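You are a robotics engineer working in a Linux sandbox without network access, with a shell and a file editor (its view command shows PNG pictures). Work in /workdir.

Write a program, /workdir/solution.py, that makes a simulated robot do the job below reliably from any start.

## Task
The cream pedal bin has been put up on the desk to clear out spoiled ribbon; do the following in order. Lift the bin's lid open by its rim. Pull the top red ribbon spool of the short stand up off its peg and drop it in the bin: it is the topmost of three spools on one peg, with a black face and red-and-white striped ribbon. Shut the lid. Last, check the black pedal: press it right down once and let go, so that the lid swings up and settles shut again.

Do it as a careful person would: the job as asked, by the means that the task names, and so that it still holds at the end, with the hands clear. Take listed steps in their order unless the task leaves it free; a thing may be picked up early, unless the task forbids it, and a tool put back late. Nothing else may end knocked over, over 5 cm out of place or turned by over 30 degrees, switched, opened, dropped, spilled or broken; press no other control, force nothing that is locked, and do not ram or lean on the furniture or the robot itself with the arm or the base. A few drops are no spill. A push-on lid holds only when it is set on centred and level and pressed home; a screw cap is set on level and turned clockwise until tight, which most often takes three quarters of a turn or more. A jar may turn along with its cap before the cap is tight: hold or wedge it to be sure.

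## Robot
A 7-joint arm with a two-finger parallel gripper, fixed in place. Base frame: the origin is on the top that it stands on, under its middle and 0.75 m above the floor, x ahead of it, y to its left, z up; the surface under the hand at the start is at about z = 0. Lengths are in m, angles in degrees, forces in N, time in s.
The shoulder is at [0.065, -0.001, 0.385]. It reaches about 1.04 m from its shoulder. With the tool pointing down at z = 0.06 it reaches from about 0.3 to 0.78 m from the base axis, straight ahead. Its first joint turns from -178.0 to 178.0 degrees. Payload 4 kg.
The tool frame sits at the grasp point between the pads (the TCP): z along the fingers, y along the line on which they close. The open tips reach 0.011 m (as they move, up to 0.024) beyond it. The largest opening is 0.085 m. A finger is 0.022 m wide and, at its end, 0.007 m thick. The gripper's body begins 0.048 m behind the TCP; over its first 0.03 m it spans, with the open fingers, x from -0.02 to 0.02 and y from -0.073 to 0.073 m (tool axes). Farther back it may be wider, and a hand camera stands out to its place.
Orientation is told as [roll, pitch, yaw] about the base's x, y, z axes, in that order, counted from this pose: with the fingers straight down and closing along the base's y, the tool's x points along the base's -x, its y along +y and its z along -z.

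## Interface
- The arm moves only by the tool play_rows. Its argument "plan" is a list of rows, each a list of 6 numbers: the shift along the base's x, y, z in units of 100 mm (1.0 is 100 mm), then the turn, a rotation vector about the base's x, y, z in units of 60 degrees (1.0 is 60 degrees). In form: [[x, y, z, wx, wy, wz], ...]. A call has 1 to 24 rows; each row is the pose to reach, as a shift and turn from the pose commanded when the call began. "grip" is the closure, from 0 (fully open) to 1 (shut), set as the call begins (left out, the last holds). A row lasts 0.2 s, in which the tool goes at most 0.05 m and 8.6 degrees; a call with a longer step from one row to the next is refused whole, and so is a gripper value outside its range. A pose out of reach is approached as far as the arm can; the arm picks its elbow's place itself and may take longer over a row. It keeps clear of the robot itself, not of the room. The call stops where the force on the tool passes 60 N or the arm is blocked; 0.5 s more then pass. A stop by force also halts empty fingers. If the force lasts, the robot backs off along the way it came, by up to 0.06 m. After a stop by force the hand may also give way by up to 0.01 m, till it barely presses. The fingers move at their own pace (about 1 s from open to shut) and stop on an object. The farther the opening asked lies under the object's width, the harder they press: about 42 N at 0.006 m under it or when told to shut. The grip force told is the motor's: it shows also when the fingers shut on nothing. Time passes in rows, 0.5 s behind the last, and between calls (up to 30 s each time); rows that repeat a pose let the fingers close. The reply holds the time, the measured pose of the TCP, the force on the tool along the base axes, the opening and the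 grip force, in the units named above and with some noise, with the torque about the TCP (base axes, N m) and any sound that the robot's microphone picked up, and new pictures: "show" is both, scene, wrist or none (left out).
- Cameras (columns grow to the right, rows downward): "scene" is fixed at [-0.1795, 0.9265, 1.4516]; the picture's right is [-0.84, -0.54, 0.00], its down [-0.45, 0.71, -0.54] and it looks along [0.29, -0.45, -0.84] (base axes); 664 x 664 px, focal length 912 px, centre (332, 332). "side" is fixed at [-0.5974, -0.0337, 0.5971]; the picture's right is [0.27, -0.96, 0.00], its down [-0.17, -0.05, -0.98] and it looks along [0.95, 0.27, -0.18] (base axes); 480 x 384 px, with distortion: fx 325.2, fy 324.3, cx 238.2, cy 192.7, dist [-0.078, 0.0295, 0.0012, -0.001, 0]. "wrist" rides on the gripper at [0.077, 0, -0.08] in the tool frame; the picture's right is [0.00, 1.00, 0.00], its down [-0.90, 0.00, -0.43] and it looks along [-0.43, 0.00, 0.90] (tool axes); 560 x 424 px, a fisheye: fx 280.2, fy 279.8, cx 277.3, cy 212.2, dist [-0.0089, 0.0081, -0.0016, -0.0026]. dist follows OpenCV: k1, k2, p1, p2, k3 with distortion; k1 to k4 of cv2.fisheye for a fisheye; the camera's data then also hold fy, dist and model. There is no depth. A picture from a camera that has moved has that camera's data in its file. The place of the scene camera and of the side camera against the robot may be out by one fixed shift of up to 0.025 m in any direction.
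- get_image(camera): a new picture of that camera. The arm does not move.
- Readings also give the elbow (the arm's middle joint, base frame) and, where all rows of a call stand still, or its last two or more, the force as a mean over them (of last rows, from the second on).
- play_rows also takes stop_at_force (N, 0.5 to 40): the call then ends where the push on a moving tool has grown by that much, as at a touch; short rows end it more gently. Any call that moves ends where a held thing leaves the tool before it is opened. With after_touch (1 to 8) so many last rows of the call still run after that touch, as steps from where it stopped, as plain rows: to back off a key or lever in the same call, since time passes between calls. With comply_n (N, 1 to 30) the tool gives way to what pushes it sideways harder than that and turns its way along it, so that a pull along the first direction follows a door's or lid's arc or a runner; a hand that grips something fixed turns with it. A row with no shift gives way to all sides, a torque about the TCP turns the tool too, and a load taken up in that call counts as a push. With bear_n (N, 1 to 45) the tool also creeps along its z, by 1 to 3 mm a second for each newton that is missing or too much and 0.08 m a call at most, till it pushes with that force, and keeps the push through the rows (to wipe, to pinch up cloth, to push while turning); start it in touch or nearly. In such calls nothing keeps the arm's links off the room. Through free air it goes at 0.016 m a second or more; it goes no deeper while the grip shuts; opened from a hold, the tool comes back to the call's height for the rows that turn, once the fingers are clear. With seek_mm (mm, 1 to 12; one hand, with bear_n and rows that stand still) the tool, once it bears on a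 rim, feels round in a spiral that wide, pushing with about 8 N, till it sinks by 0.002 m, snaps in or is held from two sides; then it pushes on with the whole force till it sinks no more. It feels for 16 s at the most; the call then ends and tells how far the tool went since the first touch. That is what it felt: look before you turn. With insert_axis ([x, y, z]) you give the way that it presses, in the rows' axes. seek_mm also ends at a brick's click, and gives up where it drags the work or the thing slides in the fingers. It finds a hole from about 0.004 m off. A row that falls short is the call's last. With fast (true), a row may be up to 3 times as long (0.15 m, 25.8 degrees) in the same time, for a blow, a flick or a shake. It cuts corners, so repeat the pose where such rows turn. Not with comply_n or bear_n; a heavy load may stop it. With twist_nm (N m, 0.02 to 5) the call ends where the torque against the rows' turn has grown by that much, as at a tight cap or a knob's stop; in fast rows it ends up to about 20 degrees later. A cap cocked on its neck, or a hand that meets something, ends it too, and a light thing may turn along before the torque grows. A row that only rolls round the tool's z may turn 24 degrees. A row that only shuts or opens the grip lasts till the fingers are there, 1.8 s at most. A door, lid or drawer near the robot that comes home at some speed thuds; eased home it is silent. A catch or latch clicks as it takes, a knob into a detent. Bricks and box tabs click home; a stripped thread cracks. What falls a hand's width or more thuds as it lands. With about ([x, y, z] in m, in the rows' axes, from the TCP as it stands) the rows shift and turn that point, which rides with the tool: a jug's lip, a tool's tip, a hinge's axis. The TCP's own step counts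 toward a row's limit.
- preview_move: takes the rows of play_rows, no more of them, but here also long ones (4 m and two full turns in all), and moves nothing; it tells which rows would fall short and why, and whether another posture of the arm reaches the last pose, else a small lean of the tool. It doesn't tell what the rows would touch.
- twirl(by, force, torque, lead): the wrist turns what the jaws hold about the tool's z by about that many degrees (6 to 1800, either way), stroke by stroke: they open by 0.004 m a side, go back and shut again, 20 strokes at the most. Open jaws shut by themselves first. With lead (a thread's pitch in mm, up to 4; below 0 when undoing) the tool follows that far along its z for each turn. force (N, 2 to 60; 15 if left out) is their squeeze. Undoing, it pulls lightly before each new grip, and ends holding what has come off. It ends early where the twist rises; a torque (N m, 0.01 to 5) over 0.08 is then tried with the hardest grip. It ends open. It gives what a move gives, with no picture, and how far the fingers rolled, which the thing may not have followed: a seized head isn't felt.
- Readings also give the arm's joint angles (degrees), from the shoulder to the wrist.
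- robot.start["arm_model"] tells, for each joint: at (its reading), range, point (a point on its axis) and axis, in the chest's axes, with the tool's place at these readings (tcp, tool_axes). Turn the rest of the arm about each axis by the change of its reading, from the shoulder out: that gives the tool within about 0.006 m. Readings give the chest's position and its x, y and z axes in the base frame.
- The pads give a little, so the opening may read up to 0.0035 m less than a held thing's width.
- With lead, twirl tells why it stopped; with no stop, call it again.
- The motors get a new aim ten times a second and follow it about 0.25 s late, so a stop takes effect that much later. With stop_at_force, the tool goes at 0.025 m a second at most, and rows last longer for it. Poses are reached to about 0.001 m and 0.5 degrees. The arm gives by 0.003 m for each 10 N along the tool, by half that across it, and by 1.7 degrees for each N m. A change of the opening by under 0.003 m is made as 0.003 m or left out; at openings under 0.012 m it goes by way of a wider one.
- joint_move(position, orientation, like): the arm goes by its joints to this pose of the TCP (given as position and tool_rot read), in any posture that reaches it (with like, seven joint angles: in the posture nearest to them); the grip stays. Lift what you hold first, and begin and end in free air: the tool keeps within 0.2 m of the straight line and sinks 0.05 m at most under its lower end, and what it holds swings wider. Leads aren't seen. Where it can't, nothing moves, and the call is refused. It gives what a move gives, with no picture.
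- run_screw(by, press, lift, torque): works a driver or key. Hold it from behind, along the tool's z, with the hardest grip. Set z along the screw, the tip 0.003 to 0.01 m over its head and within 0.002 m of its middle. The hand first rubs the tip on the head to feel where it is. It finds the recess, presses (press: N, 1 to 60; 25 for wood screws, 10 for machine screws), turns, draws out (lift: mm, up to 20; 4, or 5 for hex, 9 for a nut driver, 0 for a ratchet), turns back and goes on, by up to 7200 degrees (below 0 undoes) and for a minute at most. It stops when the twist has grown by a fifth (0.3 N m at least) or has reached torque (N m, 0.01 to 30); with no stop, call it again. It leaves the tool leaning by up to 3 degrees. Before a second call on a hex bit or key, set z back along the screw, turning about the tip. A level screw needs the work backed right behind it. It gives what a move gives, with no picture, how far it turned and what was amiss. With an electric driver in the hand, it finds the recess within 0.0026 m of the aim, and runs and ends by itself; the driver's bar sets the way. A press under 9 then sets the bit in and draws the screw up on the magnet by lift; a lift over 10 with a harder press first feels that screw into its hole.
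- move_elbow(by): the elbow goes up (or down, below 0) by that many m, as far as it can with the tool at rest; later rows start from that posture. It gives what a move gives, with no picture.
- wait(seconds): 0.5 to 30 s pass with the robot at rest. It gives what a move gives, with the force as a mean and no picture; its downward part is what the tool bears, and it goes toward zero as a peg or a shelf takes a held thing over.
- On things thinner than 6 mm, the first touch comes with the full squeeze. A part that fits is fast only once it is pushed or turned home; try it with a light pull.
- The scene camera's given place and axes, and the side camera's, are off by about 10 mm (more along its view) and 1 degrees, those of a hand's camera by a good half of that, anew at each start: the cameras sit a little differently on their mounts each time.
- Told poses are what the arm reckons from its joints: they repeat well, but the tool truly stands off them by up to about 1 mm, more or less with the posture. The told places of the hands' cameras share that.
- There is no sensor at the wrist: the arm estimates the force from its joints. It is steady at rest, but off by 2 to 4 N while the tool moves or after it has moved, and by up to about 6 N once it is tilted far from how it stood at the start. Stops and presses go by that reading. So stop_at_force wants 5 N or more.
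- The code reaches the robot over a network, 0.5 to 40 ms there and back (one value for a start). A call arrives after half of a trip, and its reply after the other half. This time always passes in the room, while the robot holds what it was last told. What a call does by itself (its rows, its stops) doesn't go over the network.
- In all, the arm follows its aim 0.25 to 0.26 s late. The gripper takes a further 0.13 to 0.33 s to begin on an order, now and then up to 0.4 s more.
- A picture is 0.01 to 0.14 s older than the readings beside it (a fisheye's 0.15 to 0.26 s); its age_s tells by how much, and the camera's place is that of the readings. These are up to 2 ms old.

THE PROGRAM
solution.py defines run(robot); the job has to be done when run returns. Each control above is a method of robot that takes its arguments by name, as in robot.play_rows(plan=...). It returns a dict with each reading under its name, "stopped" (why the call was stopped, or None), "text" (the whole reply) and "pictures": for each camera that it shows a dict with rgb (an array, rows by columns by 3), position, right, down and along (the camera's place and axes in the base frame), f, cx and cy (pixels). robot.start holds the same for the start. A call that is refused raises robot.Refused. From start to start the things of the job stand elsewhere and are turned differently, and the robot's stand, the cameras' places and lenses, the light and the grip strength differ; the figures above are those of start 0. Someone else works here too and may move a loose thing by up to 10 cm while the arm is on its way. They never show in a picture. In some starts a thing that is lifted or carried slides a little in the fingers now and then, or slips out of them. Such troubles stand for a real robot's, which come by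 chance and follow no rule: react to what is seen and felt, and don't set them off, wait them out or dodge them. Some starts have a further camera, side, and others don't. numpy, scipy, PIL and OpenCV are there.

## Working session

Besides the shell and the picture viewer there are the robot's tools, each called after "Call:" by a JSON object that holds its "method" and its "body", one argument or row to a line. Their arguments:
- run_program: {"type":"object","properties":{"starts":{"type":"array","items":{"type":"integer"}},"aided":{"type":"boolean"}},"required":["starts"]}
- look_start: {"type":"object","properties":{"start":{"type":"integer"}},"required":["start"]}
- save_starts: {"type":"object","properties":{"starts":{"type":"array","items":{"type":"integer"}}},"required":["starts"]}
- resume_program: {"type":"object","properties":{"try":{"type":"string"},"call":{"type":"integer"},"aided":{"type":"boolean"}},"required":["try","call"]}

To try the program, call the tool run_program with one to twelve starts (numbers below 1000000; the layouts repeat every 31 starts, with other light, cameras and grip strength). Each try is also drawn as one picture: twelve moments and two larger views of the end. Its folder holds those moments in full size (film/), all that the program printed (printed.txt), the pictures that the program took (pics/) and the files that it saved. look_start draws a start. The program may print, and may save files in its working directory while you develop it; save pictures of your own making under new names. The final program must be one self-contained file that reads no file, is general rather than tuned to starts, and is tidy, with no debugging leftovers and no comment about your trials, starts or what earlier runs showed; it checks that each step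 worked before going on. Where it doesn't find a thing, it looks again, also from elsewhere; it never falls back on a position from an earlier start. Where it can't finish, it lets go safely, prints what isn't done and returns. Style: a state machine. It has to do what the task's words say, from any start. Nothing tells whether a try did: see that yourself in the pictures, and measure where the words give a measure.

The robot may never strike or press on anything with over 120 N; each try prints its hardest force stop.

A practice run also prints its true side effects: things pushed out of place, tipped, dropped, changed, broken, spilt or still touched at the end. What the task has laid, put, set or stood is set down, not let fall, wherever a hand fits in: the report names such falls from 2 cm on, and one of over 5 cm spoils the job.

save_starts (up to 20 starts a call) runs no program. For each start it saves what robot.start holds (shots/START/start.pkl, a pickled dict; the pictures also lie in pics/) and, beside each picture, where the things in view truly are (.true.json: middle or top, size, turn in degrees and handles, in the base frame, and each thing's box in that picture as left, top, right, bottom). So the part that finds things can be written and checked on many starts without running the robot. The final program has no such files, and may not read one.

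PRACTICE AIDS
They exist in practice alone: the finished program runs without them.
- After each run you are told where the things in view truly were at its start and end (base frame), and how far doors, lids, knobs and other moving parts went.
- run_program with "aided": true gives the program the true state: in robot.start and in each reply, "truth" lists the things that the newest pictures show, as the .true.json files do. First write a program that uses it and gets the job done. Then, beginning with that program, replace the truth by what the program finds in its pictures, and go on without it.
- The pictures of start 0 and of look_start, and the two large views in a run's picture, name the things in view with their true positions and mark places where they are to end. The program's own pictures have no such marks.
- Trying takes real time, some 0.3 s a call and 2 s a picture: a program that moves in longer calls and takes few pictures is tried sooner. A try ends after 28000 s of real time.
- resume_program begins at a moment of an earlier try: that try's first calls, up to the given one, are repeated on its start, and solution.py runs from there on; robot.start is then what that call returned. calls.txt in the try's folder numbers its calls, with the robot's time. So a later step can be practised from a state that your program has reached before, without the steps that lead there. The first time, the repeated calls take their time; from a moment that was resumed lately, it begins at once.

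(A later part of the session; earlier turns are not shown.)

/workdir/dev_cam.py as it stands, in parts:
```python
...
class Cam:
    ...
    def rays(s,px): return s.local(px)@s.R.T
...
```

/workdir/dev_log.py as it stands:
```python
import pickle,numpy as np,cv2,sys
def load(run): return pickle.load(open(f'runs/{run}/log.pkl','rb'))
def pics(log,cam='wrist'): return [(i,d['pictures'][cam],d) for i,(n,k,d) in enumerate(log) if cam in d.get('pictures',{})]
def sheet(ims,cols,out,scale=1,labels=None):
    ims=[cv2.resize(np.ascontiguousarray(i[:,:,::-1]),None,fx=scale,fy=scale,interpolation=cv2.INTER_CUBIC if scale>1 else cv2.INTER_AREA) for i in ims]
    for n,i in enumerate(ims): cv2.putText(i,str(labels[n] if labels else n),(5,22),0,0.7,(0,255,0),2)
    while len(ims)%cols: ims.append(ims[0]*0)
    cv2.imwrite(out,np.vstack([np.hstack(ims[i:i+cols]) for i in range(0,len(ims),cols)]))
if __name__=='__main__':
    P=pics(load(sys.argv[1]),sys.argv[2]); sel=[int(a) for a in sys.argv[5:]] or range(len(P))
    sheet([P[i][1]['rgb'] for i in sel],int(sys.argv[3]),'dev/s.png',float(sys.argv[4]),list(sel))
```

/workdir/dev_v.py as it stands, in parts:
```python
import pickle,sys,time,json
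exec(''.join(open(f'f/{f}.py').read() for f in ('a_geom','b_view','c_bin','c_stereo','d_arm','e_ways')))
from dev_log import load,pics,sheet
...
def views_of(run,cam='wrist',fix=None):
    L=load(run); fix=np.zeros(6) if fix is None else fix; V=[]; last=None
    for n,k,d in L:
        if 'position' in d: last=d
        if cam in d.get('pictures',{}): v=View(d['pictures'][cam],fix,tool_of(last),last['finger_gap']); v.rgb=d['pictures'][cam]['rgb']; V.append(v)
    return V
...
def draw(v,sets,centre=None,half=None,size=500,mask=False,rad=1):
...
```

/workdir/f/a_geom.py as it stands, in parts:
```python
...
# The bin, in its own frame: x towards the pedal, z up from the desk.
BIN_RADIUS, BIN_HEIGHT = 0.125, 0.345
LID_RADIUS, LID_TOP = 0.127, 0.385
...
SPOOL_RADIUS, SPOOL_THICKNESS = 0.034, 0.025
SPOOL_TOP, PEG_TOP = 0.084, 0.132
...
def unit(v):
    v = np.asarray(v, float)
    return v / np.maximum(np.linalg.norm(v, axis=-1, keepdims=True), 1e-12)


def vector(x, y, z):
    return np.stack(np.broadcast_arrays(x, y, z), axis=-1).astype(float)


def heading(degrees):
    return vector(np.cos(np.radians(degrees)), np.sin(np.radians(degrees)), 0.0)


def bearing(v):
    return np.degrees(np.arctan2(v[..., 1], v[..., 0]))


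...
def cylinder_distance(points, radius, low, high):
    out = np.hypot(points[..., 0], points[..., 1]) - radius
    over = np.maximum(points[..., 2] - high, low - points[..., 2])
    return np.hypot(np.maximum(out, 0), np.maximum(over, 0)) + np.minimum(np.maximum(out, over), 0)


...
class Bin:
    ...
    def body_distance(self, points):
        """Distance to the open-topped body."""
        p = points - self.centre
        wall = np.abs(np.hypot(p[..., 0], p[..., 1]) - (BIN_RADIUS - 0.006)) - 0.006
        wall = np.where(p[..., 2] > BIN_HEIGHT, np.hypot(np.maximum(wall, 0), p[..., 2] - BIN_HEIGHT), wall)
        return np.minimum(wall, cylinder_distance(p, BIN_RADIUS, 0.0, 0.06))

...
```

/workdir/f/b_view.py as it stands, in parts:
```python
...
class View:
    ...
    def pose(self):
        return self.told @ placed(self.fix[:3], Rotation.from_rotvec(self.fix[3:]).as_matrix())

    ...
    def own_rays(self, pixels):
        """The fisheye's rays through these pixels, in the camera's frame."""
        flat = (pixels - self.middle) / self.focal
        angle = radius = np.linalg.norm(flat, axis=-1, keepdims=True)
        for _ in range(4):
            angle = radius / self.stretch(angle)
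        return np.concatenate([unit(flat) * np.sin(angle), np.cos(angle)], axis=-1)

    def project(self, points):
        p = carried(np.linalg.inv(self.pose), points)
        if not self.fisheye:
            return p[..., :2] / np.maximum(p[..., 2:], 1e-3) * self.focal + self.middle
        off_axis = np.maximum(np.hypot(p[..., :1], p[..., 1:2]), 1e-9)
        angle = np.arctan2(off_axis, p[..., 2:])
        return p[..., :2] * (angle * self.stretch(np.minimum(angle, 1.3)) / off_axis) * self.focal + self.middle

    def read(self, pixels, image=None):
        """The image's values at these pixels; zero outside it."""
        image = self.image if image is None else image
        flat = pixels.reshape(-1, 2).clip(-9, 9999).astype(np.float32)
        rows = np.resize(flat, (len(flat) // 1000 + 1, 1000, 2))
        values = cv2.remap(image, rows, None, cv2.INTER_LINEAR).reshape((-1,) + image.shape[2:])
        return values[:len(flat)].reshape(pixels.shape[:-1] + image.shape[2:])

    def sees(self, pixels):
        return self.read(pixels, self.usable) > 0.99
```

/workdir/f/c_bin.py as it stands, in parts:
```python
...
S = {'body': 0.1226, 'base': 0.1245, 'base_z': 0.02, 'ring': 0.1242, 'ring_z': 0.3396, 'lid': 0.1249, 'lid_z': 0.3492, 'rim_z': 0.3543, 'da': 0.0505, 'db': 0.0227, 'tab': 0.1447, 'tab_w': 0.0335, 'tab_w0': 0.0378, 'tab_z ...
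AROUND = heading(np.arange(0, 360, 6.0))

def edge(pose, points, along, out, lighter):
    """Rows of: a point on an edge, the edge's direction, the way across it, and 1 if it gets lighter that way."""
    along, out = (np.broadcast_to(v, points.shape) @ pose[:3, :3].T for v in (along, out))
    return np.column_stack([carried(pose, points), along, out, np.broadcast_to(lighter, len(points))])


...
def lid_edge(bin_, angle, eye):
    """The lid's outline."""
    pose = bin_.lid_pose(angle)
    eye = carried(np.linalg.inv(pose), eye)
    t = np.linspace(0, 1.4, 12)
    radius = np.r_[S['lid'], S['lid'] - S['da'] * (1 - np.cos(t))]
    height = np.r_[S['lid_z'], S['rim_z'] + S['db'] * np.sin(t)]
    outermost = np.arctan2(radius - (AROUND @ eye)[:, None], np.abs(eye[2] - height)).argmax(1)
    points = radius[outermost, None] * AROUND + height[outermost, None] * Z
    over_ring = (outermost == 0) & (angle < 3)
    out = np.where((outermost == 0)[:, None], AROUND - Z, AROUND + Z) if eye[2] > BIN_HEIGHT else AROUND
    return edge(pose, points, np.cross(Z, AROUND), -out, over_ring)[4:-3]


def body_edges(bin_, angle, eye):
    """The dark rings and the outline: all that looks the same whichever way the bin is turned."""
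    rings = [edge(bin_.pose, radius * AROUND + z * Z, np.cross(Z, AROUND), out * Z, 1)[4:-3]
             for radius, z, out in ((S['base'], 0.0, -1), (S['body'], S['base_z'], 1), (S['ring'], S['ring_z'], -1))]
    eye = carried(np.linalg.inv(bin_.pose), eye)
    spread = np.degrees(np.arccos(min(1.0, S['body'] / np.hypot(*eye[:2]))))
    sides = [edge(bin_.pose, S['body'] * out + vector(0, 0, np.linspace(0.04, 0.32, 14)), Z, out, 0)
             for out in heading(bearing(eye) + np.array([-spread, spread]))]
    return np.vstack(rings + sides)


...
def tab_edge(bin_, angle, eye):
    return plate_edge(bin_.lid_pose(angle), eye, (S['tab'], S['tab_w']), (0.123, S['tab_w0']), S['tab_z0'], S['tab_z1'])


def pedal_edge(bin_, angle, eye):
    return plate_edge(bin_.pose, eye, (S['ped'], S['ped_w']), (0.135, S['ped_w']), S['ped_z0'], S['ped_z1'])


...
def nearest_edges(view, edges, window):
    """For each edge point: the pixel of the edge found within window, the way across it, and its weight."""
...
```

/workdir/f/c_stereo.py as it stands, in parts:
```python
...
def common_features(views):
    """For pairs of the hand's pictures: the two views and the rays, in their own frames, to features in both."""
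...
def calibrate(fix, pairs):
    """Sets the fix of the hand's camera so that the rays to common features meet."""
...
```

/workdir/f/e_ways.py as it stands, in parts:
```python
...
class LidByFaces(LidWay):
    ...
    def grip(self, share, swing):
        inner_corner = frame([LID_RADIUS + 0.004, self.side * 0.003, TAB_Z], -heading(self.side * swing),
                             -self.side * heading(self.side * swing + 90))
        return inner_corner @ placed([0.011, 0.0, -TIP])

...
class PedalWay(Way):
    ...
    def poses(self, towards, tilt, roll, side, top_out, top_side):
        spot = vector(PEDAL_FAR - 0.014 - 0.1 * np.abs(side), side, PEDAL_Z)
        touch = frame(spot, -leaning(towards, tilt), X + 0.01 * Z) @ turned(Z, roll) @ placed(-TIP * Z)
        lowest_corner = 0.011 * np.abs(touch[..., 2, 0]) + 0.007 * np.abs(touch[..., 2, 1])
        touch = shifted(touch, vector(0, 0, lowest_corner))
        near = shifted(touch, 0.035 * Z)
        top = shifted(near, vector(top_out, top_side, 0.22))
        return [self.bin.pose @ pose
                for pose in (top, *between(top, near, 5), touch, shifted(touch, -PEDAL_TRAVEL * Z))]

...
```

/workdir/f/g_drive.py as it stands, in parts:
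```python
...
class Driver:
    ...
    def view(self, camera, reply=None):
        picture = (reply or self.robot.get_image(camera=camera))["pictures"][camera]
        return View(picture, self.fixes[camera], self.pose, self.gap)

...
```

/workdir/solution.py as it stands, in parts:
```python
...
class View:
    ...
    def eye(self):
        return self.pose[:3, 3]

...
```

View /tmp/o.png

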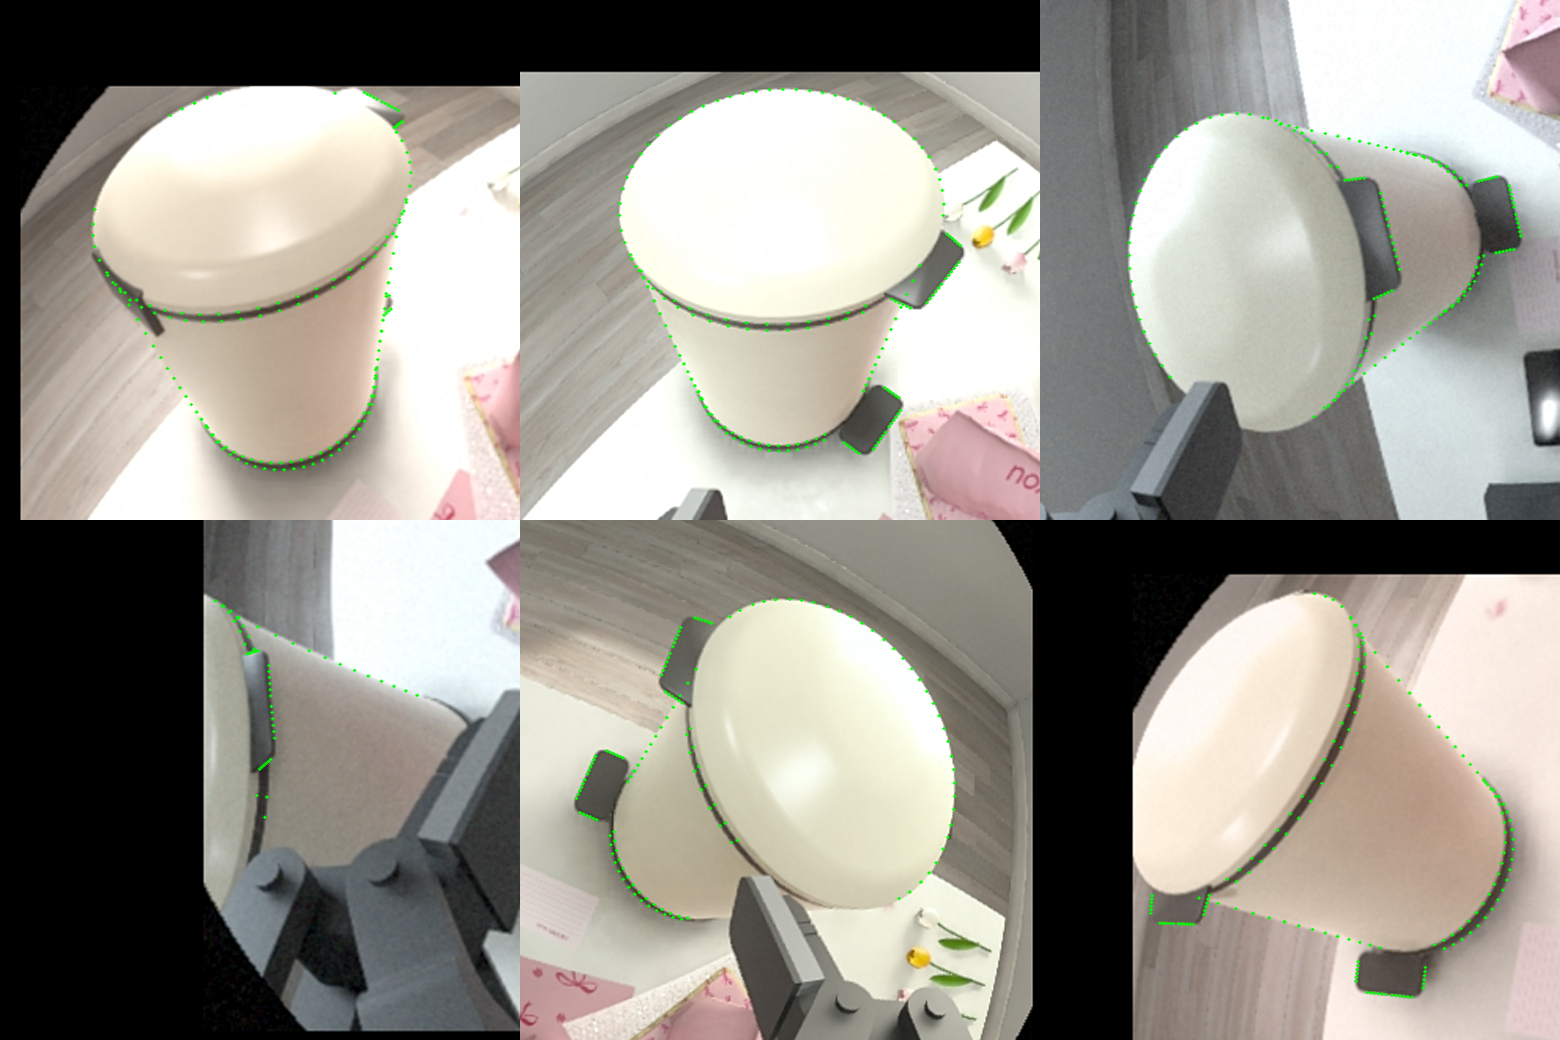

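```bash
cd /workdir && export OMP_NUM_THREADS=1; python3 - <<'E'
s=open('f/a_geom.py').read()
a=s.index('BIN_RADIUS, BIN_HEIGHT ='); b=s.index('PEDAL_TRAVEL')
s=s[:a]+'''BIN_RADIUS, BIN_HEIGHT = 0.122, 0.345
RING_RADIUS, FOOT_TOP, COLLAR_BOTTOM = 0.124, 0.026, 0.339
LID_RADIUS, LID_BOTTOM, LID_TOP = 0.125, 0.349, 0.385
DOME_WIDTH, DOME_HEIGHT = 0.052, 0.023
HINGE = np.array([-0.126, 0.0, 0.349])
LID_OPEN, LID_BY_PEDAL = 94.0, 68.0
TAB_REACH, TAB_HALF_WIDTH, TAB_Z = 0.1445, 0.0335, 0.354
PEDAL_REACH, PEDAL_HALF_WIDTH, PEDAL_Z = 0.174, 0.0465, 0.043
'''+s[b:]
s=s.replace("(BIN_RADIUS - 0.006)) - 0.006","(RING_RADIUS - 0.006)) - 0.006").replace("cylinder_distance(p, BIN_RADIUS, 0.0, 0.06)","cylinder_distance(p, RING_RADIUS, 0.0, 0.06)")
open('f/a_geom.py','w').write(s)
s=open('f/e_ways.py').read().replace('PEDAL_FAR','PEDAL_REACH'); open('f/e_ways.py','w').write(s)
s=open('f/c_bin.py').read()
a=s.index('S = {'); b=s.index('AROUND =')
s=s[:a]+s[b:]
for k,v in {"(S['base'], 0.0, -1), (S['body'], S['base_z'], 1), (S['ring'], S['ring_z'], -1)":"(RING_RADIUS, 0.0, -1), (BIN_RADIUS, FOOT_TOP, 1),\n                                    (RING_RADIUS, COLLAR_BOTTOM, -1)",
 "S['body']":'BIN_RADIUS',"S['lid']":'LID_RADIUS',"S['lid_z']":'LID_BOTTOM',"S['rim_z']":'TAB_Z',"S['da']":'DOME_WIDTH',"S['db']":'DOME_HEIGHT',
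 "(S['tab'], S['tab_w']), (0.123, S['tab_w0']), S['tab_z0'], S['tab_z1'])":"(TAB_REACH, TAB_HALF_WIDTH), (LID_RADIUS, TAB_HALF_WIDTH + 0.004),\n                      TAB_Z - 0.002, TAB_Z + 0.0016)",
 "(S['ped'], S['ped_w']), (0.135, S['ped_w']), S['ped_z0'], S['ped_z1'])":"(PEDAL_REACH, PEDAL_HALF_WIDTH), (0.135, PEDAL_HALF_WIDTH),\n                      PEDAL_Z - 0.0065, PEDAL_Z)"}.items():
    assert k in s,k; s=s.replace(k,v)
open('f/c_bin.py','w').write(s)
E
cat >> f/c_stereo.py <<'E'

# ---------------------------------------------------------------- seeing the clutter

class Overhead:
    """A view redrawn as if its camera looked straight down, reduced to its fine detail."""

    SIZE, FOCAL, PATCH = 420, 200.0, (7, 7)

    def __init__(self, view):
        self.eye, along = view.eye, view.pose[:3, 2]
        self.corner = (along[:2] / max(-along[2], 0.7)).clip(-0.4, 0.4) - self.SIZE / 2 / self.FOCAL
        self.rays = vector(*(np.mgrid[:self.SIZE, :self.SIZE][::-1] / self.FOCAL + self.corner[:, None, None]), -1.0)
        pixels = view.project(self.eye + self.rays)
        image = view.read(pixels)
        seen = cv2.erode(view.sees(pixels).astype(np.float32), np.ones((5, 5)))
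        detail = (image - cv2.GaussianBlur(image, (0, 0), 2.0)) * seen[..., None]
        self.detail = detail / np.sqrt(cv2.blur(np.sum(detail ** 2, -1), self.PATCH) + 0.006 ** 2)[..., None]
        self.heights = None

    def pixels(self, points):
        way = points - self.eye
        return (way[..., :2] / -way[..., 2:].clip(max=-0.01) - self.corner) * self.FOCAL

    def likeness(self, other, height):
        """How alike the two pictures are, patch by patch, if all that they show lies at this height."""
        scale = (self.eye[2] - height) / (other.eye[2] - height)
        origin = other.pixels(self.eye + self.rays[0, 0] * (self.eye[2] - height))
        warped = cv2.warpAffine(other.detail, np.column_stack([scale * np.eye(2), origin]), (self.SIZE, self.SIZE),
                                flags=cv2.INTER_LINEAR | cv2.WARP_INVERSE_MAP)
        return np.maximum(cv2.blur(cv2.transform(self.detail * warped, np.ones((1, 3))), self.PATCH), 0)

    def sweep(self, others):
        """Finds each pixel's height, where one height clearly suits the other pictures best."""
        top = min(0.47, self.eye[2] - 0.12)
        levels = self.eye[2] - np.geomspace(self.eye[2] + 0.02, self.eye[2] - top, 130)
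        scores = np.zeros((len(levels), self.SIZE, self.SIZE), np.float32)
        for score, level in zip(scores, levels):
            for other in others:
                if other.eye[2] > level + 0.08:
                    score += self.likeness(other, level) ** 2
        best, peak = scores.argmax(0), scores.max(0)
        for k, score in enumerate(scores):
            score[np.abs(best - k) < 7] = 0
        self.heights = np.where((peak > 0.7) & (scores.max(0) < 0.85 * peak), levels[best], np.nan)

    def points(self):
        found = np.isfinite(self.heights)
        return self.eye + self.rays[found] * (self.eye[2] - self.heights[found, None])

    def agrees(self, points):
        columns, rows = np.round(self.pixels(points)).astype(int).clip(0, self.SIZE - 1).T
        return np.abs(self.heights[rows, columns] - points[:, 2]) < 0.01


def surface_points(views):
    """Points on the things in these views, and for each the number of views that agree on it."""
    overheads = [Overhead(view) for view in views if view.pose[2, 2] < -0.5]
    for one in overheads:
        others = [other for other in overheads if np.linalg.norm(other.eye - one.eye) > 0.04]
        one.sweep(sorted(others, key=lambda other: np.linalg.norm(other.eye - one.eye))[:5])
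    points = np.vstack([one.points() for one in overheads])
    return points, sum(one.agrees(points) for one in overheads)
E
cat >> dev_v.py <<'E'
def hmap(P,box=(-0.2,1.0,-0.75,0.95),res=0.002,top=0.45):
    x0,x1,y0,y1=box; H=np.full((int((x1-x0)/res),int((y1-y0)/res)),-1.0)
    i=((x1-P[:,0])/res).astype(int); j=((y1-P[:,1])/res).astype(int); ok=(i>=0)&(i<H.shape[0])&(j>=0)&(j<H.shape[1])
    np.maximum.at(H,(i[ok],j[ok]),P[ok,2]); H=cv2.dilate(H,np.ones((2,2)))
    im=cv2.applyColorMap((H/top*255).clip(0,255).astype(np.uint8),cv2.COLORMAP_TURBO)[...,::-1].copy(); im[H<-0.5]=0
    return im
def grid(ims,cols,out='/tmp/o.png'):
    ims=list(ims)
    while len(ims)%cols: ims.append(0*ims[0])
    cv2.imwrite(out,np.vstack([np.hstack(ims[i:i+cols]) for i in range(0,len(ims),cols)])[...,::-1])
E
cat > /tmp/t4.py <<'E'
exec(open('dev_v.py').read())
ims=[]
for n in (2,5):
    V=views_of(f'012_start{n}',fix=np.load(f'dev/fix{n}.npy')); t=time.time()
    P,s=surface_points(V); print(n,len(P),np.bincount(s),time.time()-t); np.savez(f'/tmp/cloud{n}.npz',P=P,s=s)
    ims+=[hmap(P[s>=2]),hmap(P[s>=3])]
grid(ims,2)
E
python3 /tmp/t4.py
```

```text
2 433563 [    0 47843 46523 57504 57327 58100 60570 53253 35300 16012  1131] 16.3658664226532
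5 504899 [    0 47469 43660 52006 56139 52089 47439 46472 34636 36070 31743 34123
 21281  1772] 14.79942011833191
```

View /tmp/o.png

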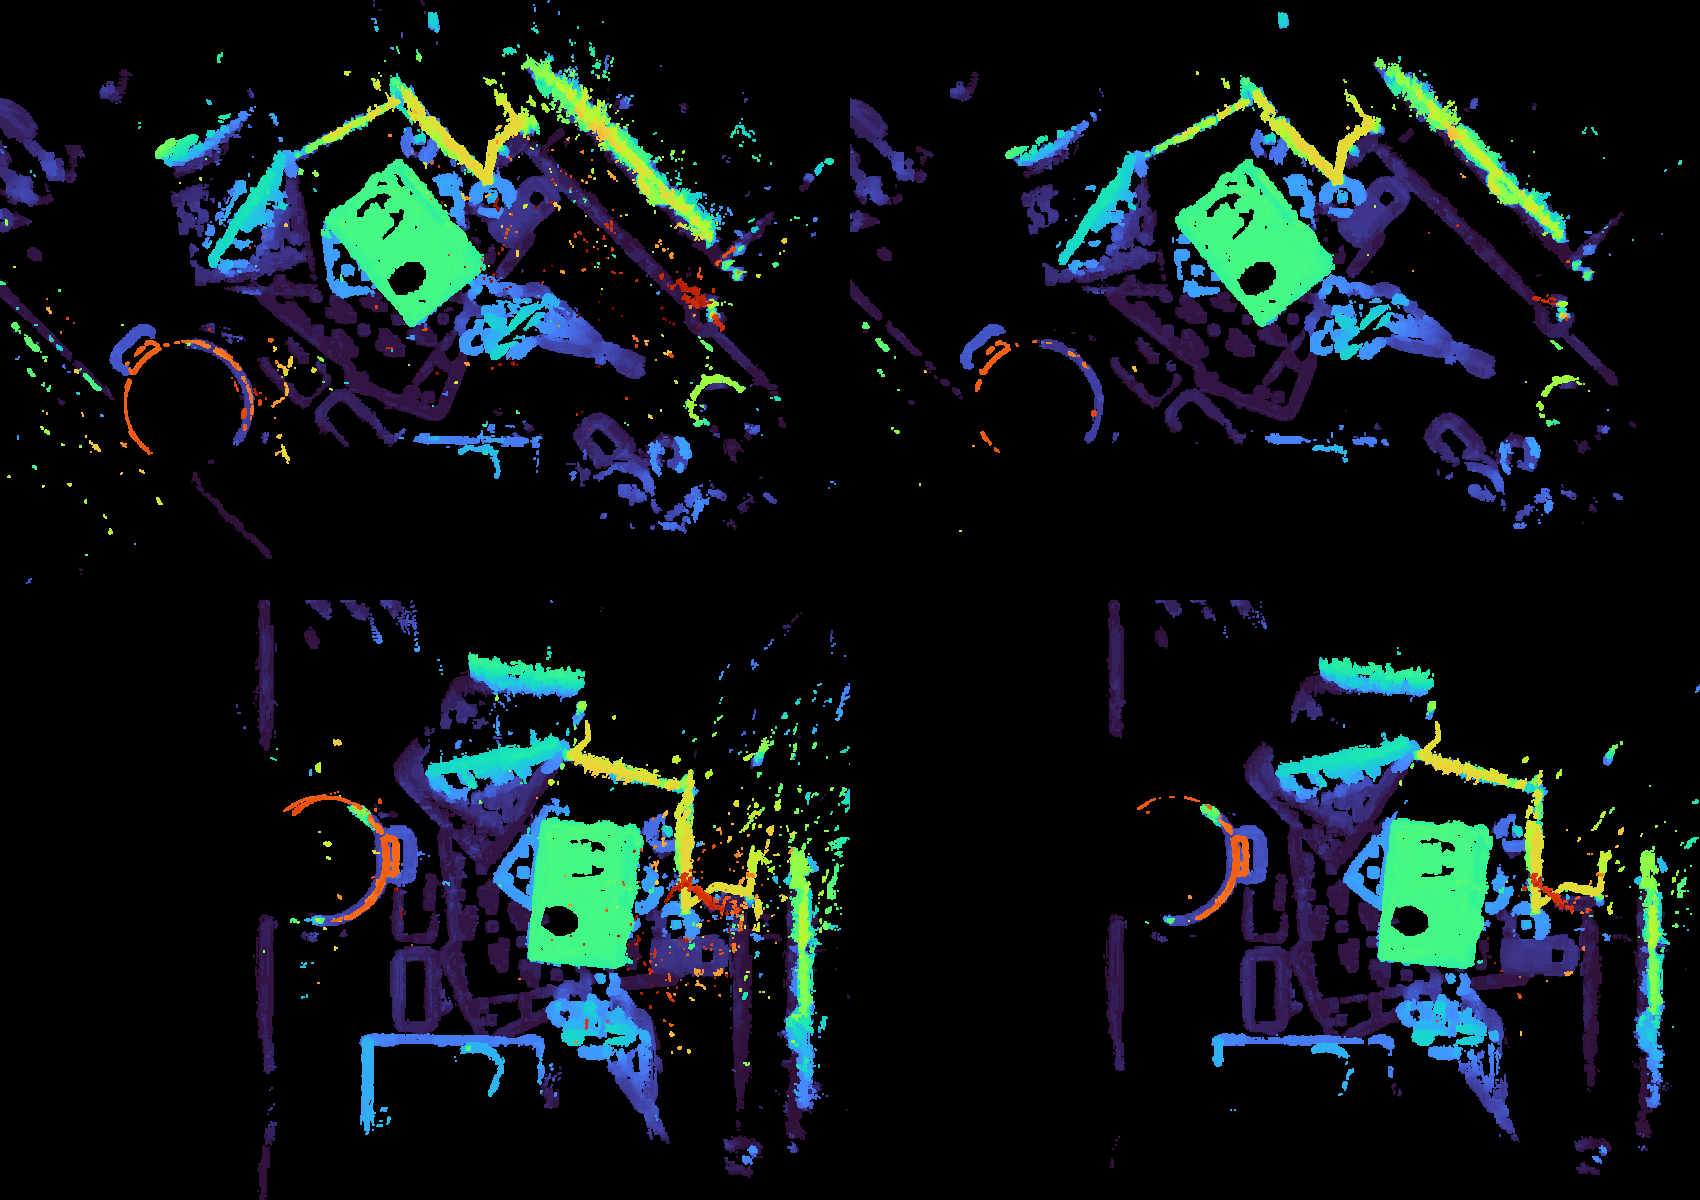

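```bash
cd /workdir && export OMP_NUM_THREADS=1; python3 - <<'E'
s=open('f/c_stereo.py').read()
a=s.index('class Overhead')
s=s[:a]+'''class Relief:
    """One of the hand's views at a smaller size: its fine detail, and the range to what each pixel shows."""

    SHRINK, PATCH = 4 / 3, (7, 7)
    RANGES = 1 / np.linspace(1 / 1.0, 1 / 0.16, 170)

    def __init__(self, view):
        self.view, self.eye = view, view.eye
        self.size = tuple(int(side / self.SHRINK) for side in view.usable.shape[::-1])
        grey = cv2.resize(view.image.mean(-1), self.size, interpolation=cv2.INTER_AREA)
        seen = cv2.erode(cv2.resize(view.usable, self.size, interpolation=cv2.INTER_NEAREST), np.ones((3, 3)))
        detail = (grey - cv2.GaussianBlur(grey, (0, 0), 2.0)) * seen
        self.detail = detail / np.sqrt(cv2.blur(detail ** 2, self.PATCH) + 0.0035 ** 2)
        self.ranges = np.full(grey.shape, np.nan)

    def rays(self, columns, rows):
        """The rays through the middles of the cells of a grid over the picture."""
        cells = np.moveaxis(np.mgrid[:rows, :columns][::-1], 0, -1) + 0.5
        return self.view.own_rays(cells * self.view.usable.shape[::-1] / [columns, rows] - 0.5) @ self.view.pose[:3, :3].T

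    def pixels(self, points):
        return ((self.view.project(points) + 0.5) / self.SHRINK - 0.5).astype(np.float32)

    def sweep(self, others):
        """Finds each pixel's range, where one range clearly suits the other pictures best."""
        scores = np.zeros((len(self.RANGES), *self.detail.shape), np.float32)
        shells = self.eye + self.RANGES[:, None, None, None] * self.rays(56, 42)
        for other in others:
            for score, pixels in zip(scores, other.pixels(shells)):
                warped = cv2.remap(other.detail, cv2.resize(pixels, self.size), None, cv2.INTER_LINEAR)
                score += np.maximum(cv2.blur(self.detail * warped, self.PATCH), 0) ** 2
        best, peak = scores.argmax(0), scores.max(0)
        for k, score in enumerate(scores):
            score[np.abs(best - k) < 7] = 0
        self.ranges = np.where((peak > 0.7) & (scores.max(0) < 0.85 * peak), self.RANGES[best], np.nan)

    def points(self):
        found = np.isfinite(self.ranges)
        return self.eye + self.rays(*self.size)[found] * self.ranges[found, None]

    def verdict(self, points):
        """1 for the points that this view found too, -1 for those that it sees through, else 0."""
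        columns, rows = np.round(self.pixels(points)).clip(0, np.array(self.size) - 1).astype(int).T
        beyond = self.ranges[rows, columns] - np.linalg.norm(points - self.eye, axis=1)
        return 1 * (np.abs(beyond) < 0.01) - 1 * (beyond > 0.04)


def surface_points(views):
    """Points on the things in these views, and for each the number of views that agree on it."""
    reliefs = [Relief(view) for view in views]
    for one in reliefs:
        others = [other for other in reliefs if np.linalg.norm(other.eye - one.eye) > 0.04]
        one.sweep(sorted(others, key=lambda other: np.linalg.norm(other.eye - one.eye))[:5])
    points = np.vstack([one.points() for one in reliefs])
    points = points[(points[:, 2] > 0.015) & (points[:, 2] < 0.62)]
    verdicts = np.array([one.verdict(points) for one in reliefs])
    return points, (verdicts > 0).sum(0), (verdicts < 0).sum(0)
'''
open('f/c_stereo.py','w').write(s)
E
cat > /tmp/t4.py <<'E'
exec(open('dev_v.py').read())
ims=[]
for n in (2,5):
    V=views_of(f'012_start{n}',fix=np.load(f'dev/fix{n}.npy')); t=time.time()
    P,s,a=surface_points(V); print(n,len(P),np.bincount(s),time.time()-t); np.savez(f'/tmp/cloud{n}.npz',P=P,s=s,a=a)
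    ims+=[hmap(P[(s>=2)&(s>a)]),hmap(P[s>=3])]
grid(ims,2)
E
python3 /tmp/t4.py
```

```text
2 274888 [    0 50243 33788 34620 37065 41863 36185 26748 11355  3021] 11.06810998916626
5 323026 [    0 40855 31474 36387 34259 30353 30834 31412 19962 23118 17921 14515
 10320  1616] 11.46175241470337
```

View /tmp/o.png

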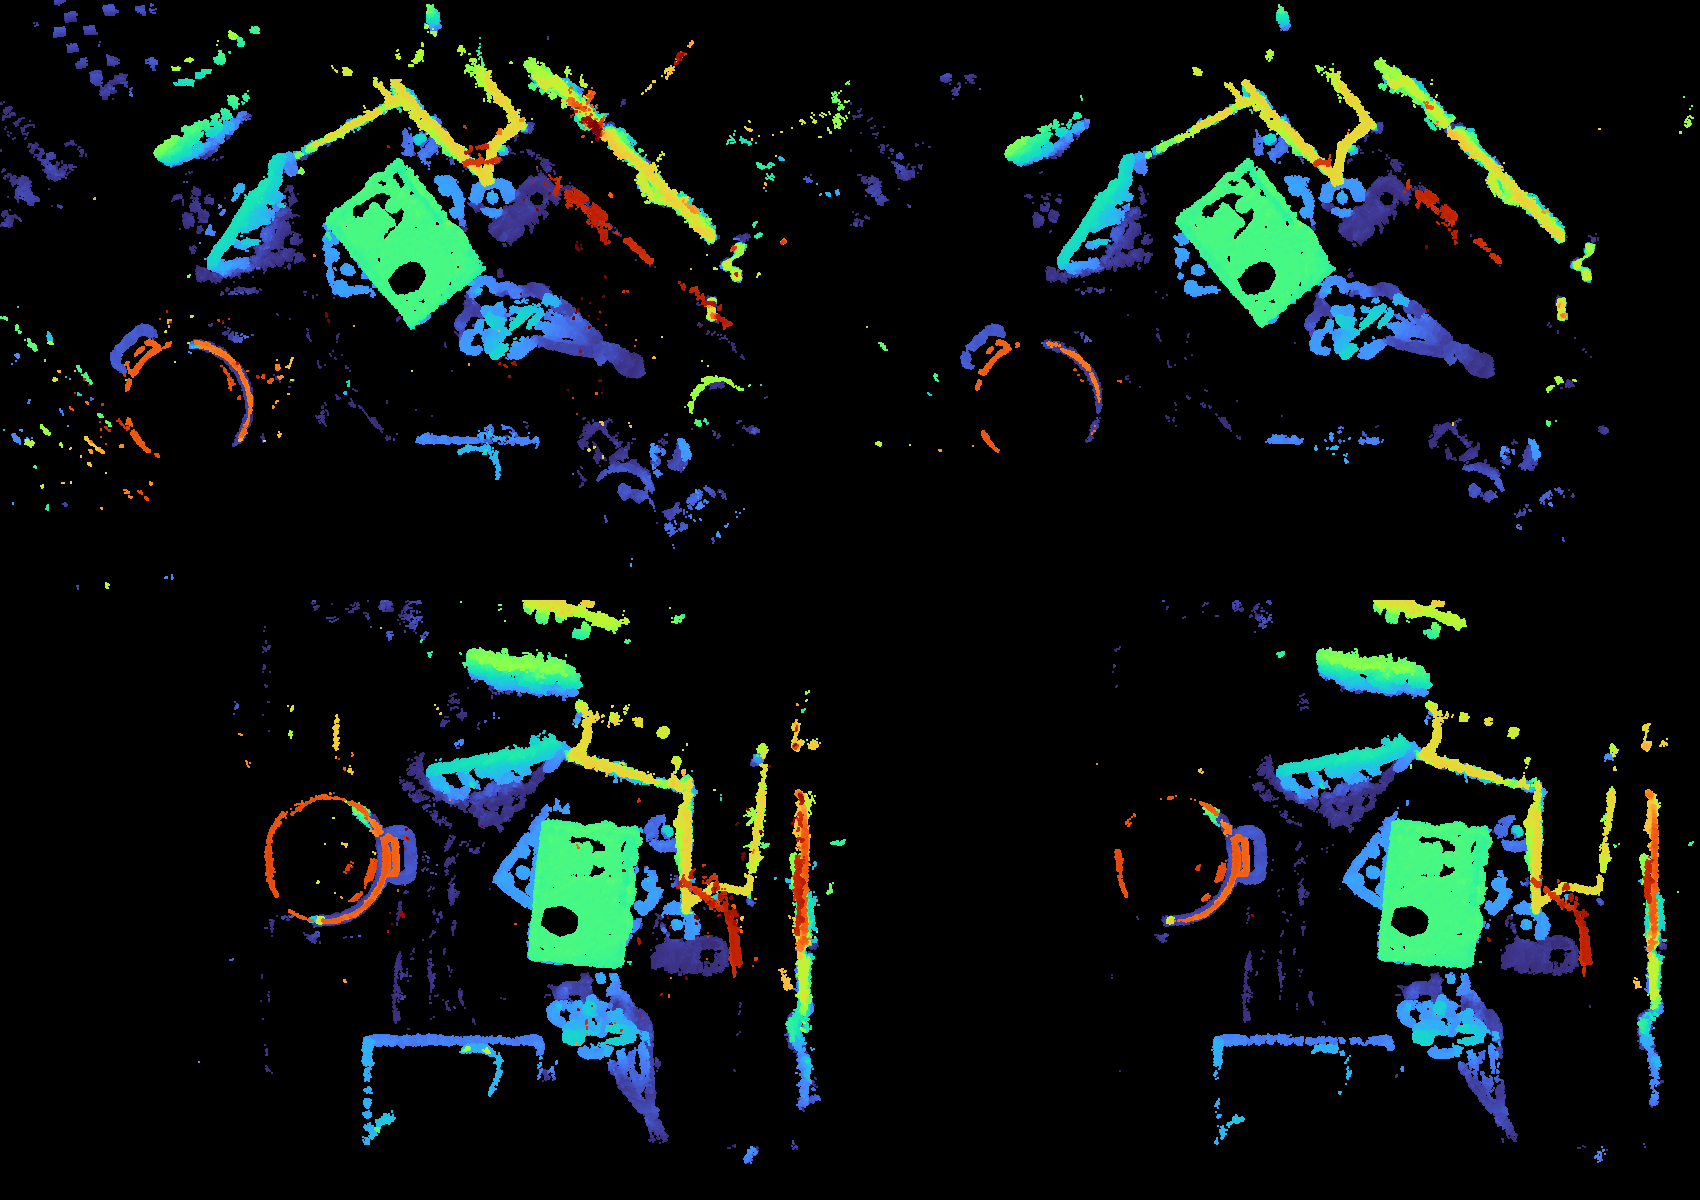

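```bash
cd /workdir && export OMP_NUM_THREADS=1; cat >> dev_v.py <<'E'
def true_spool(run):
    L=load(run)
    for n,k,d in L:
        for t in d.get('truth',[]):
            if t['name']=='ribbon spool' and t['centre'][2]>0.065: return np.r_[t['centre'][:2],SPOOL_TOP]
E
cat > /tmp/t5.py <<'E'
exec(open('dev_v.py').read())
ims=[]
for run,n,idx in (('012_start2',2,(0,3,4,10,11,12)),('012_start5',5,(0,1,2,10,11,12)),('012_start17',17,(0,1,2,10,11,12)),('012_start9',9,(0,1,2,10,11,12))):
    V=views_of(run,fix=np.load(f'dev/fix{n}.npy')); sp=true_spool(run)
    ims+=[draw(V[i],[sp+SPOOL_RADIUS*AROUND[::4]],sp,0.09,240,rad=0.6) for i in idx]
sp=np.array([0.57,-0.07,SPOOL_TOP]); W=[]
for run in ('003_start0','005_start0','008_start0'):
    try: V=views_of(run,fix=np.load('dev/fix0.npy'))
    except Exception as e: print(run,e); continue
    W+=[v for v in V if np.linalg.norm(v.eye-sp)<0.36]
print(len(W),[np.linalg.norm(v.eye-sp).round(2) for v in W])
ims+=[draw(v,[sp+SPOOL_RADIUS*AROUND[::4]],sp,0.09,240,rad=0.6) for v in W[:12]]
grid(ims,6)
E
python3 /tmp/t5.py
```

```text
11 [np.float64(0.33), np.float64(0.3), np.float64(0.3), np.float64(0.28), np.float64(0.28), np.float64(0.35), np.float64(0.22), np.float64(0.15), np.float64(0.12), np.float64(0.12), np.float64(0.15)]
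```

View /tmp/o.png

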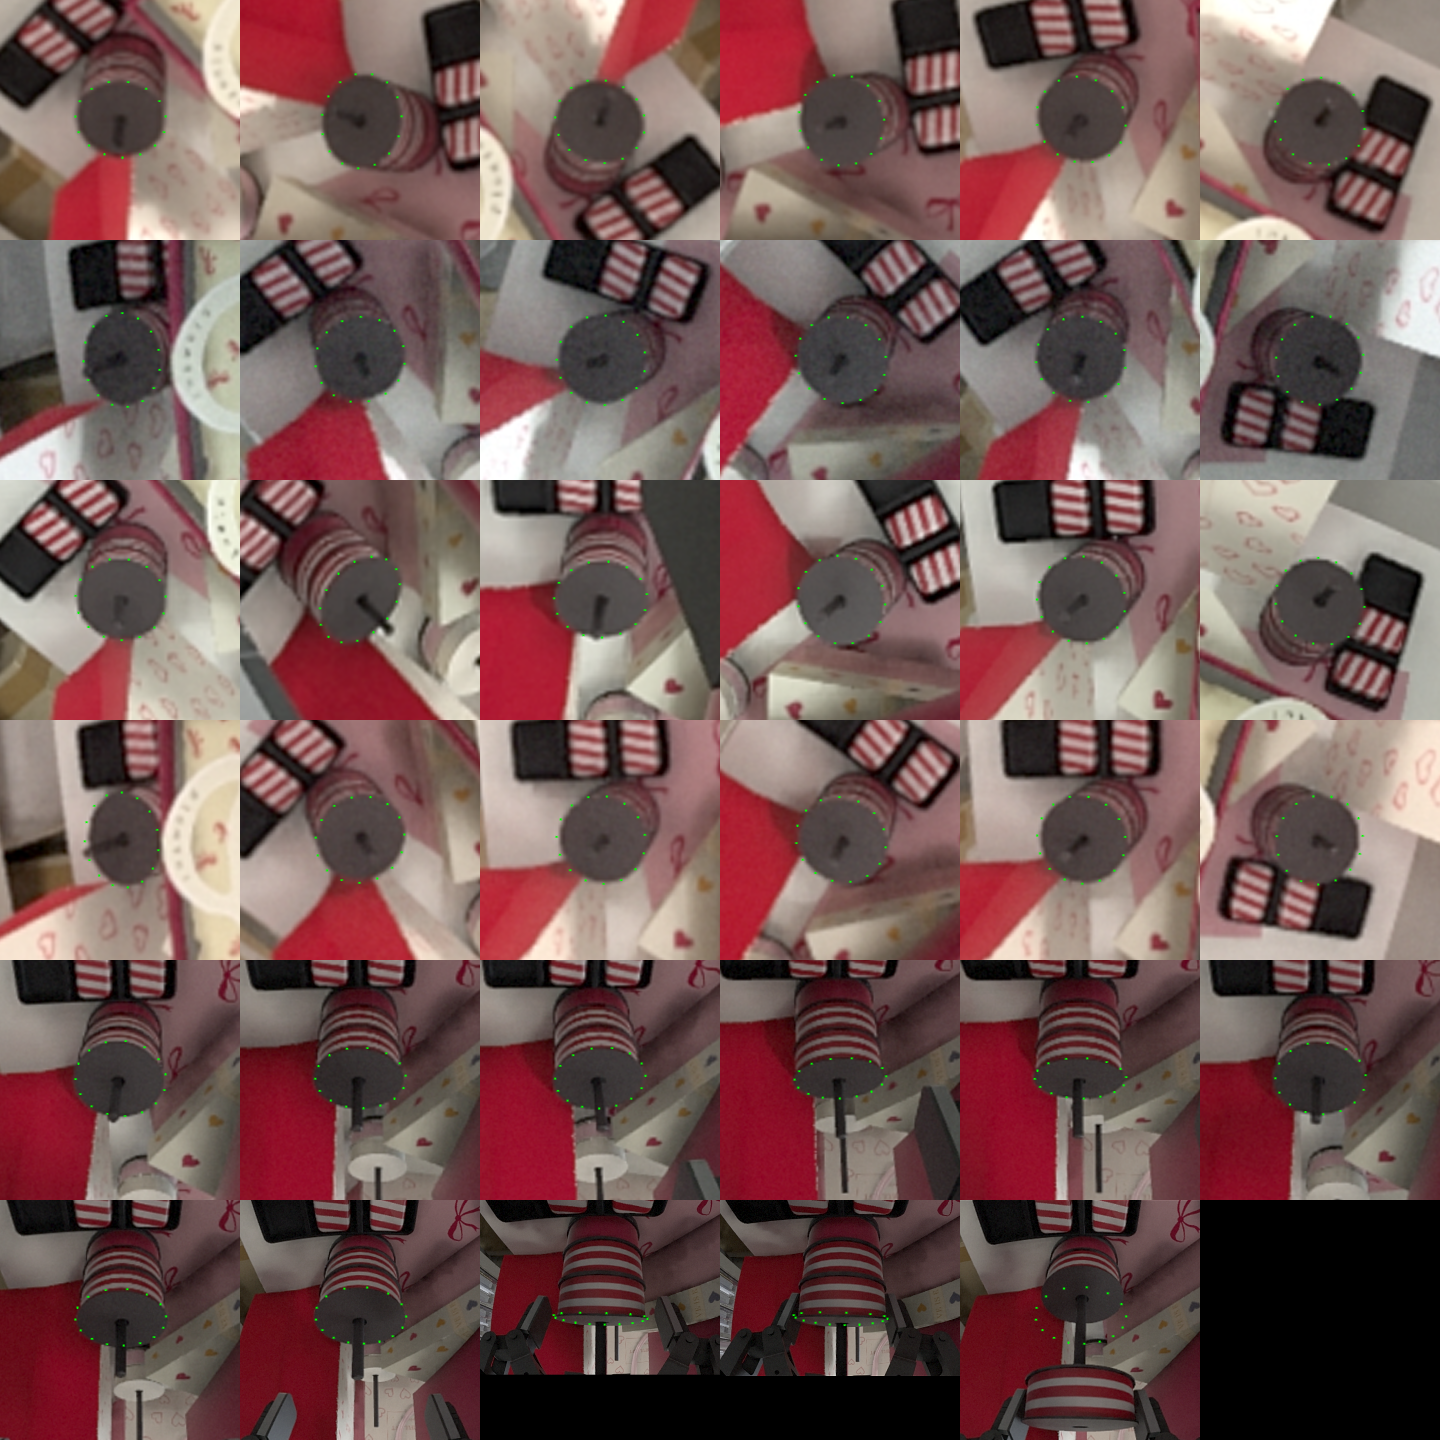

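```bash
cd /workdir && export OMP_NUM_THREADS=1; cat > f/c_spool.py <<'E'

# ---------------------------------------------------------------- seeing the spool

def disc_scores(view, centres, cell):
    """How well an even, dark, level disc of the spool's size fits at each place of a grid, and where that is in sight."""
    pixels = view.project(centres)
    image = view.read(pixels)

    def ring(radius):
        return [cv2.warpAffine(image, np.float32([[1, 0, -dx], [0, 1, -dy]]), image.shape[1::-1])
                for dx, dy, _ in AROUND[::3] * radius / cell]

    inner = ring(SPOOL_RADIUS - 0.006)
    face = np.mean(inner, axis=0)
    score = sum((np.abs(outside - face).max(-1) / 0.08).clip(0, 1) - (np.abs(inside - face).max(-1) / 0.06).clip(0, 1)
                for inside, outside in zip(inner, ring(SPOOL_RADIUS + 0.005))) / len(inner)
    black = (1 - np.ptp(face, axis=-1) / 0.15).clip(0, 1) * (6 - 8 * face.mean(-1)).clip(0, 1)
    seen = ndimage.minimum_filter(view.sees(pixels), int(2 * SPOOL_RADIUS / cell))
    return score.clip(0, 1) * black * seen, seen


def likely_discs(views, around, reach, cell=0.003):
    """Places at the height of around where a spool's face fits the pictures, the best first."""
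    steps = np.arange(-reach, reach, cell)
    centres = around + vector(*np.meshgrid(steps, steps), 0.0)
    scores, seen = np.sum([disc_scores(view, centres, cell) for view in views], axis=0)
    scores = scores / (seen + 1.5)
    peaks = (scores == ndimage.maximum_filter(scores, 15)) & (scores > 0.04)
    likely_discs.s = np.sort(scores[peaks])[::-1]
    return centres[peaks][np.argsort(-scores[peaks])]


def fit_disc(views, face, height_doubt):
    """Fits the middle of the spool's face to its outline in the pictures. Also gives the share of the outline found."""
    outline = edge(np.eye(4), SPOOL_RADIUS * AROUND, np.cross(Z, AROUND), AROUND, 0)
    height = face[2]

    def misfit(trial):
        return np.concatenate([weights * np.sum((view.project(trial + outline[:, :3]) - pixels) * normals, axis=1)
                               for view, (pixels, normals, weights) in zip(views, found)]
                              + [[(trial[2] - height) / height_doubt]])

    for window in (3, 2, 1.5):
        found = [nearest_edges(view, outline + np.pad(face, (0, 7)), window) for view in views]
        face = least_squares(misfit, face, loss="soft_l1", f_scale=0.4, x_scale=0.001).x
    seen = sum(view.sees(view.project(face + outline[:, :3])).sum() for view in views)
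    return face, sum((weights > 0.1).sum() for *_, weights in found) / (seen + 10)


def ribbon_redness(views, face):
    """By how much the side under a face is redder than the face itself."""
    redder = []
    for view in views:
        side = SPOOL_RADIUS * heading(bearing(view.eye - face) + np.arange(-40, 41, 10.0))
        ribbon = view.project(face + side - np.linspace(0.005, SPOOL_THICKNESS - 0.003, 8)[:, None, None] * Z)
        if view.sees(ribbon).all() and unit(view.eye - face)[2] < 0.96:
            colour = view.read(ribbon).mean((0, 1)) - view.read(view.project(face + 0.02 * AROUND)).mean(0)
            redder.append(colour[0] - colour[1])
    return np.median(redder) if redder else 0.0
E
sed -i "s/'c_bin','c_stereo'/'c_bin','c_spool','c_stereo'/" dev_v.py
cat > /tmp/t6.py <<'E'
exec(open('dev_v.py').read())
for n in (2,5,12,17,3,9,8,16):
    run=f'012_start{n}'; V=views_of(run)[:7]; calibrate(V[0].fix,common_features(V)); sp=true_spool(run); t=time.time()
    C=likely_discs(V,np.array([0.1,0,SPOOL_TOP]),0.8); out=''
    for c,s in list(zip(C,likely_discs.s))[:3]:
        f,sh=fit_disc(V,c,0.01); out+='%.2f %s sh%.2f red%.3f | '%(s,((f-sp)*1000).round(1) if np.linalg.norm(f-sp)<0.02 else f.round(2),sh,ribbon_redness(V,f))
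    print(n,out,'%.1f'%(time.time()-t))
sp=np.array([0.57,-0.07,SPOOL_TOP]); W=[]
for run in ('003_start0','005_start0','008_start0'):
    W+=[v for v in views_of(run,fix=np.load('dev/fix0.npy')) if np.linalg.norm(v.eye-sp)<0.36]
for v in W:
    C=likely_discs([v],sp,0.16); out=''
    for c,s in list(zip(C,likely_discs.s))[:2]:
        f,sh=fit_disc([v],c,0.0005); out+='%.2f %s sh%.2f red%.3f | '%(s,((f-sp)*1000).round(1) if np.linalg.norm(f-sp)<0.02 else f.round(2),sh,ribbon_redness([v],f))
    print((v.eye-sp).round(2),out)
E
python3 /tmp/t6.py
```

```text
2 0.33 [ 0.8  0.  -2.9] sh0.97 red0.070 | 0.18 [ 0.86 -0.65  0.09] sh0.33 red0.001 | 0.12 [-0.14 -0.59  0.09] sh0.41 red0.000 |  5.2
5 0.47 [-1.3  0.8 -0.9] sh0.92 red0.056 | 0.15 [0.87 0.55 0.08] sh0.42 red-0.004 | 0.15 [0.87 0.51 0.08] sh0.38 red-0.001 |  5.5
12 0.26 [ 1.2  0.3 -5.4] sh0.96 red0.057 | 0.17 [ 0.1  -0.76  0.09] sh0.31 red0.003 | 0.14 [-0.13 -0.46  0.22] sh0.67 red0.018 |  5.0
17 0.44 [-0.2  0.6  0.7] sh0.95 red0.076 | 0.17 [ 0.81 -0.79  0.08] sh0.41 red0.004 | 0.16 [ 0.87 -0.75  0.07] sh0.38 red0.002 |  5.4
3 0.40 [ 0.5  0.2 -1. ] sh0.96 red0.067 | 0.19 [ 0.09 -0.1   0.09] sh0.40 red0.007 | 0.19 [ 0.87 -0.56  0.09] sh0.39 red-0.007 |  5.2
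9 0.36 [-0.4  1.9 -2.4] sh0.92 red0.059 | 0.18 [ 0.09 -0.1   0.1 ] sh0.49 red0.012 | 0.12 [0.19 0.1  0.07] sh0.38 red-0.001 |  5.3
8 0.43 [ 1.4  0.4 -2.4] sh0.96 red0.066 | 0.16 [ 0.84 -0.74  0.12] sh0.17 red0.000 | 0.15 [ 0.84 -0.63  0.09] sh0.23 red0.002 |  5.2
16 0.32 [ 0.3  0.6 -4.2] sh0.97 red0.070 | 0.13 [-0.18 -0.63  0.1 ] sh0.44 red0.044 | 0.12 [ 0.87 -0.55  0.08] sh0.58 red-0.021 |  5.1
[-0.15 -0.11  0.27] 0.25 [ 2.1 -0.9  0.1] sh0.86 red0.091 | 0.08 [ 0.59 -0.15  0.08] sh0.56 red-0.019 | 
[-0.16 -0.15  0.2 ] 0.20 [ 0.5 -2.3  0.4] sh0.83 red0.118 | 0.07 [ 0.46 -0.2   0.08] sh0.16 red-0.003 | 
[-0.14 -0.18  0.2 ] 0.23 [ 0.8 -2.7  0.2] sh0.76 red0.120 | 0.07 [0.67 0.06 0.08] sh0.43 red-0.015 | 
[-0.16 -0.19  0.12] 0.24 [ 1.3 -0.6 -0. ] sh0.77 red0.118 | 0.04 [ 0.47 -0.22  0.08] sh0.23 red-0.001 | 
[-0.18 -0.17  0.12] 0.24 [ 1.  -0.9  0.1] sh0.81 red0.124 | 0.07 [ 0.59 -0.01  0.08] sh0.49 red0.018 | 
[-0.16 -0.15  0.28] 0.25 [ 1.9 -1.4  0.1] sh0.81 red0.096 | 0.08 [ 0.44 -0.2   0.08] sh0.00 red0.000 | 
[-0.13 -0.12  0.14] 0.20 [-4.7 -2.1  4.8] sh0.76 red0.118 | 0.09 [0.64 0.03 0.08] sh0.60 red0.015 | 
[-0.09 -0.08  0.09] 0.22 [-0.7 -1.5  2.2] sh0.77 red0.115 | 0.07 [ 0.7  -0.17  0.08] sh0.47 red0.019 | 
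[-0.09 -0.08  0.01] 0.06 [0.66 0.07 0.08] sh0.51 red-0.004 | 
[-0.09 -0.08  0.01] 
[-0.09 -0.08  0.09] 0.08 [ 0.7  -0.18  0.08] sh0.51 red0.015 | 0.07 [0.58 0.   0.08] sh0.36 red0.042 | 
```

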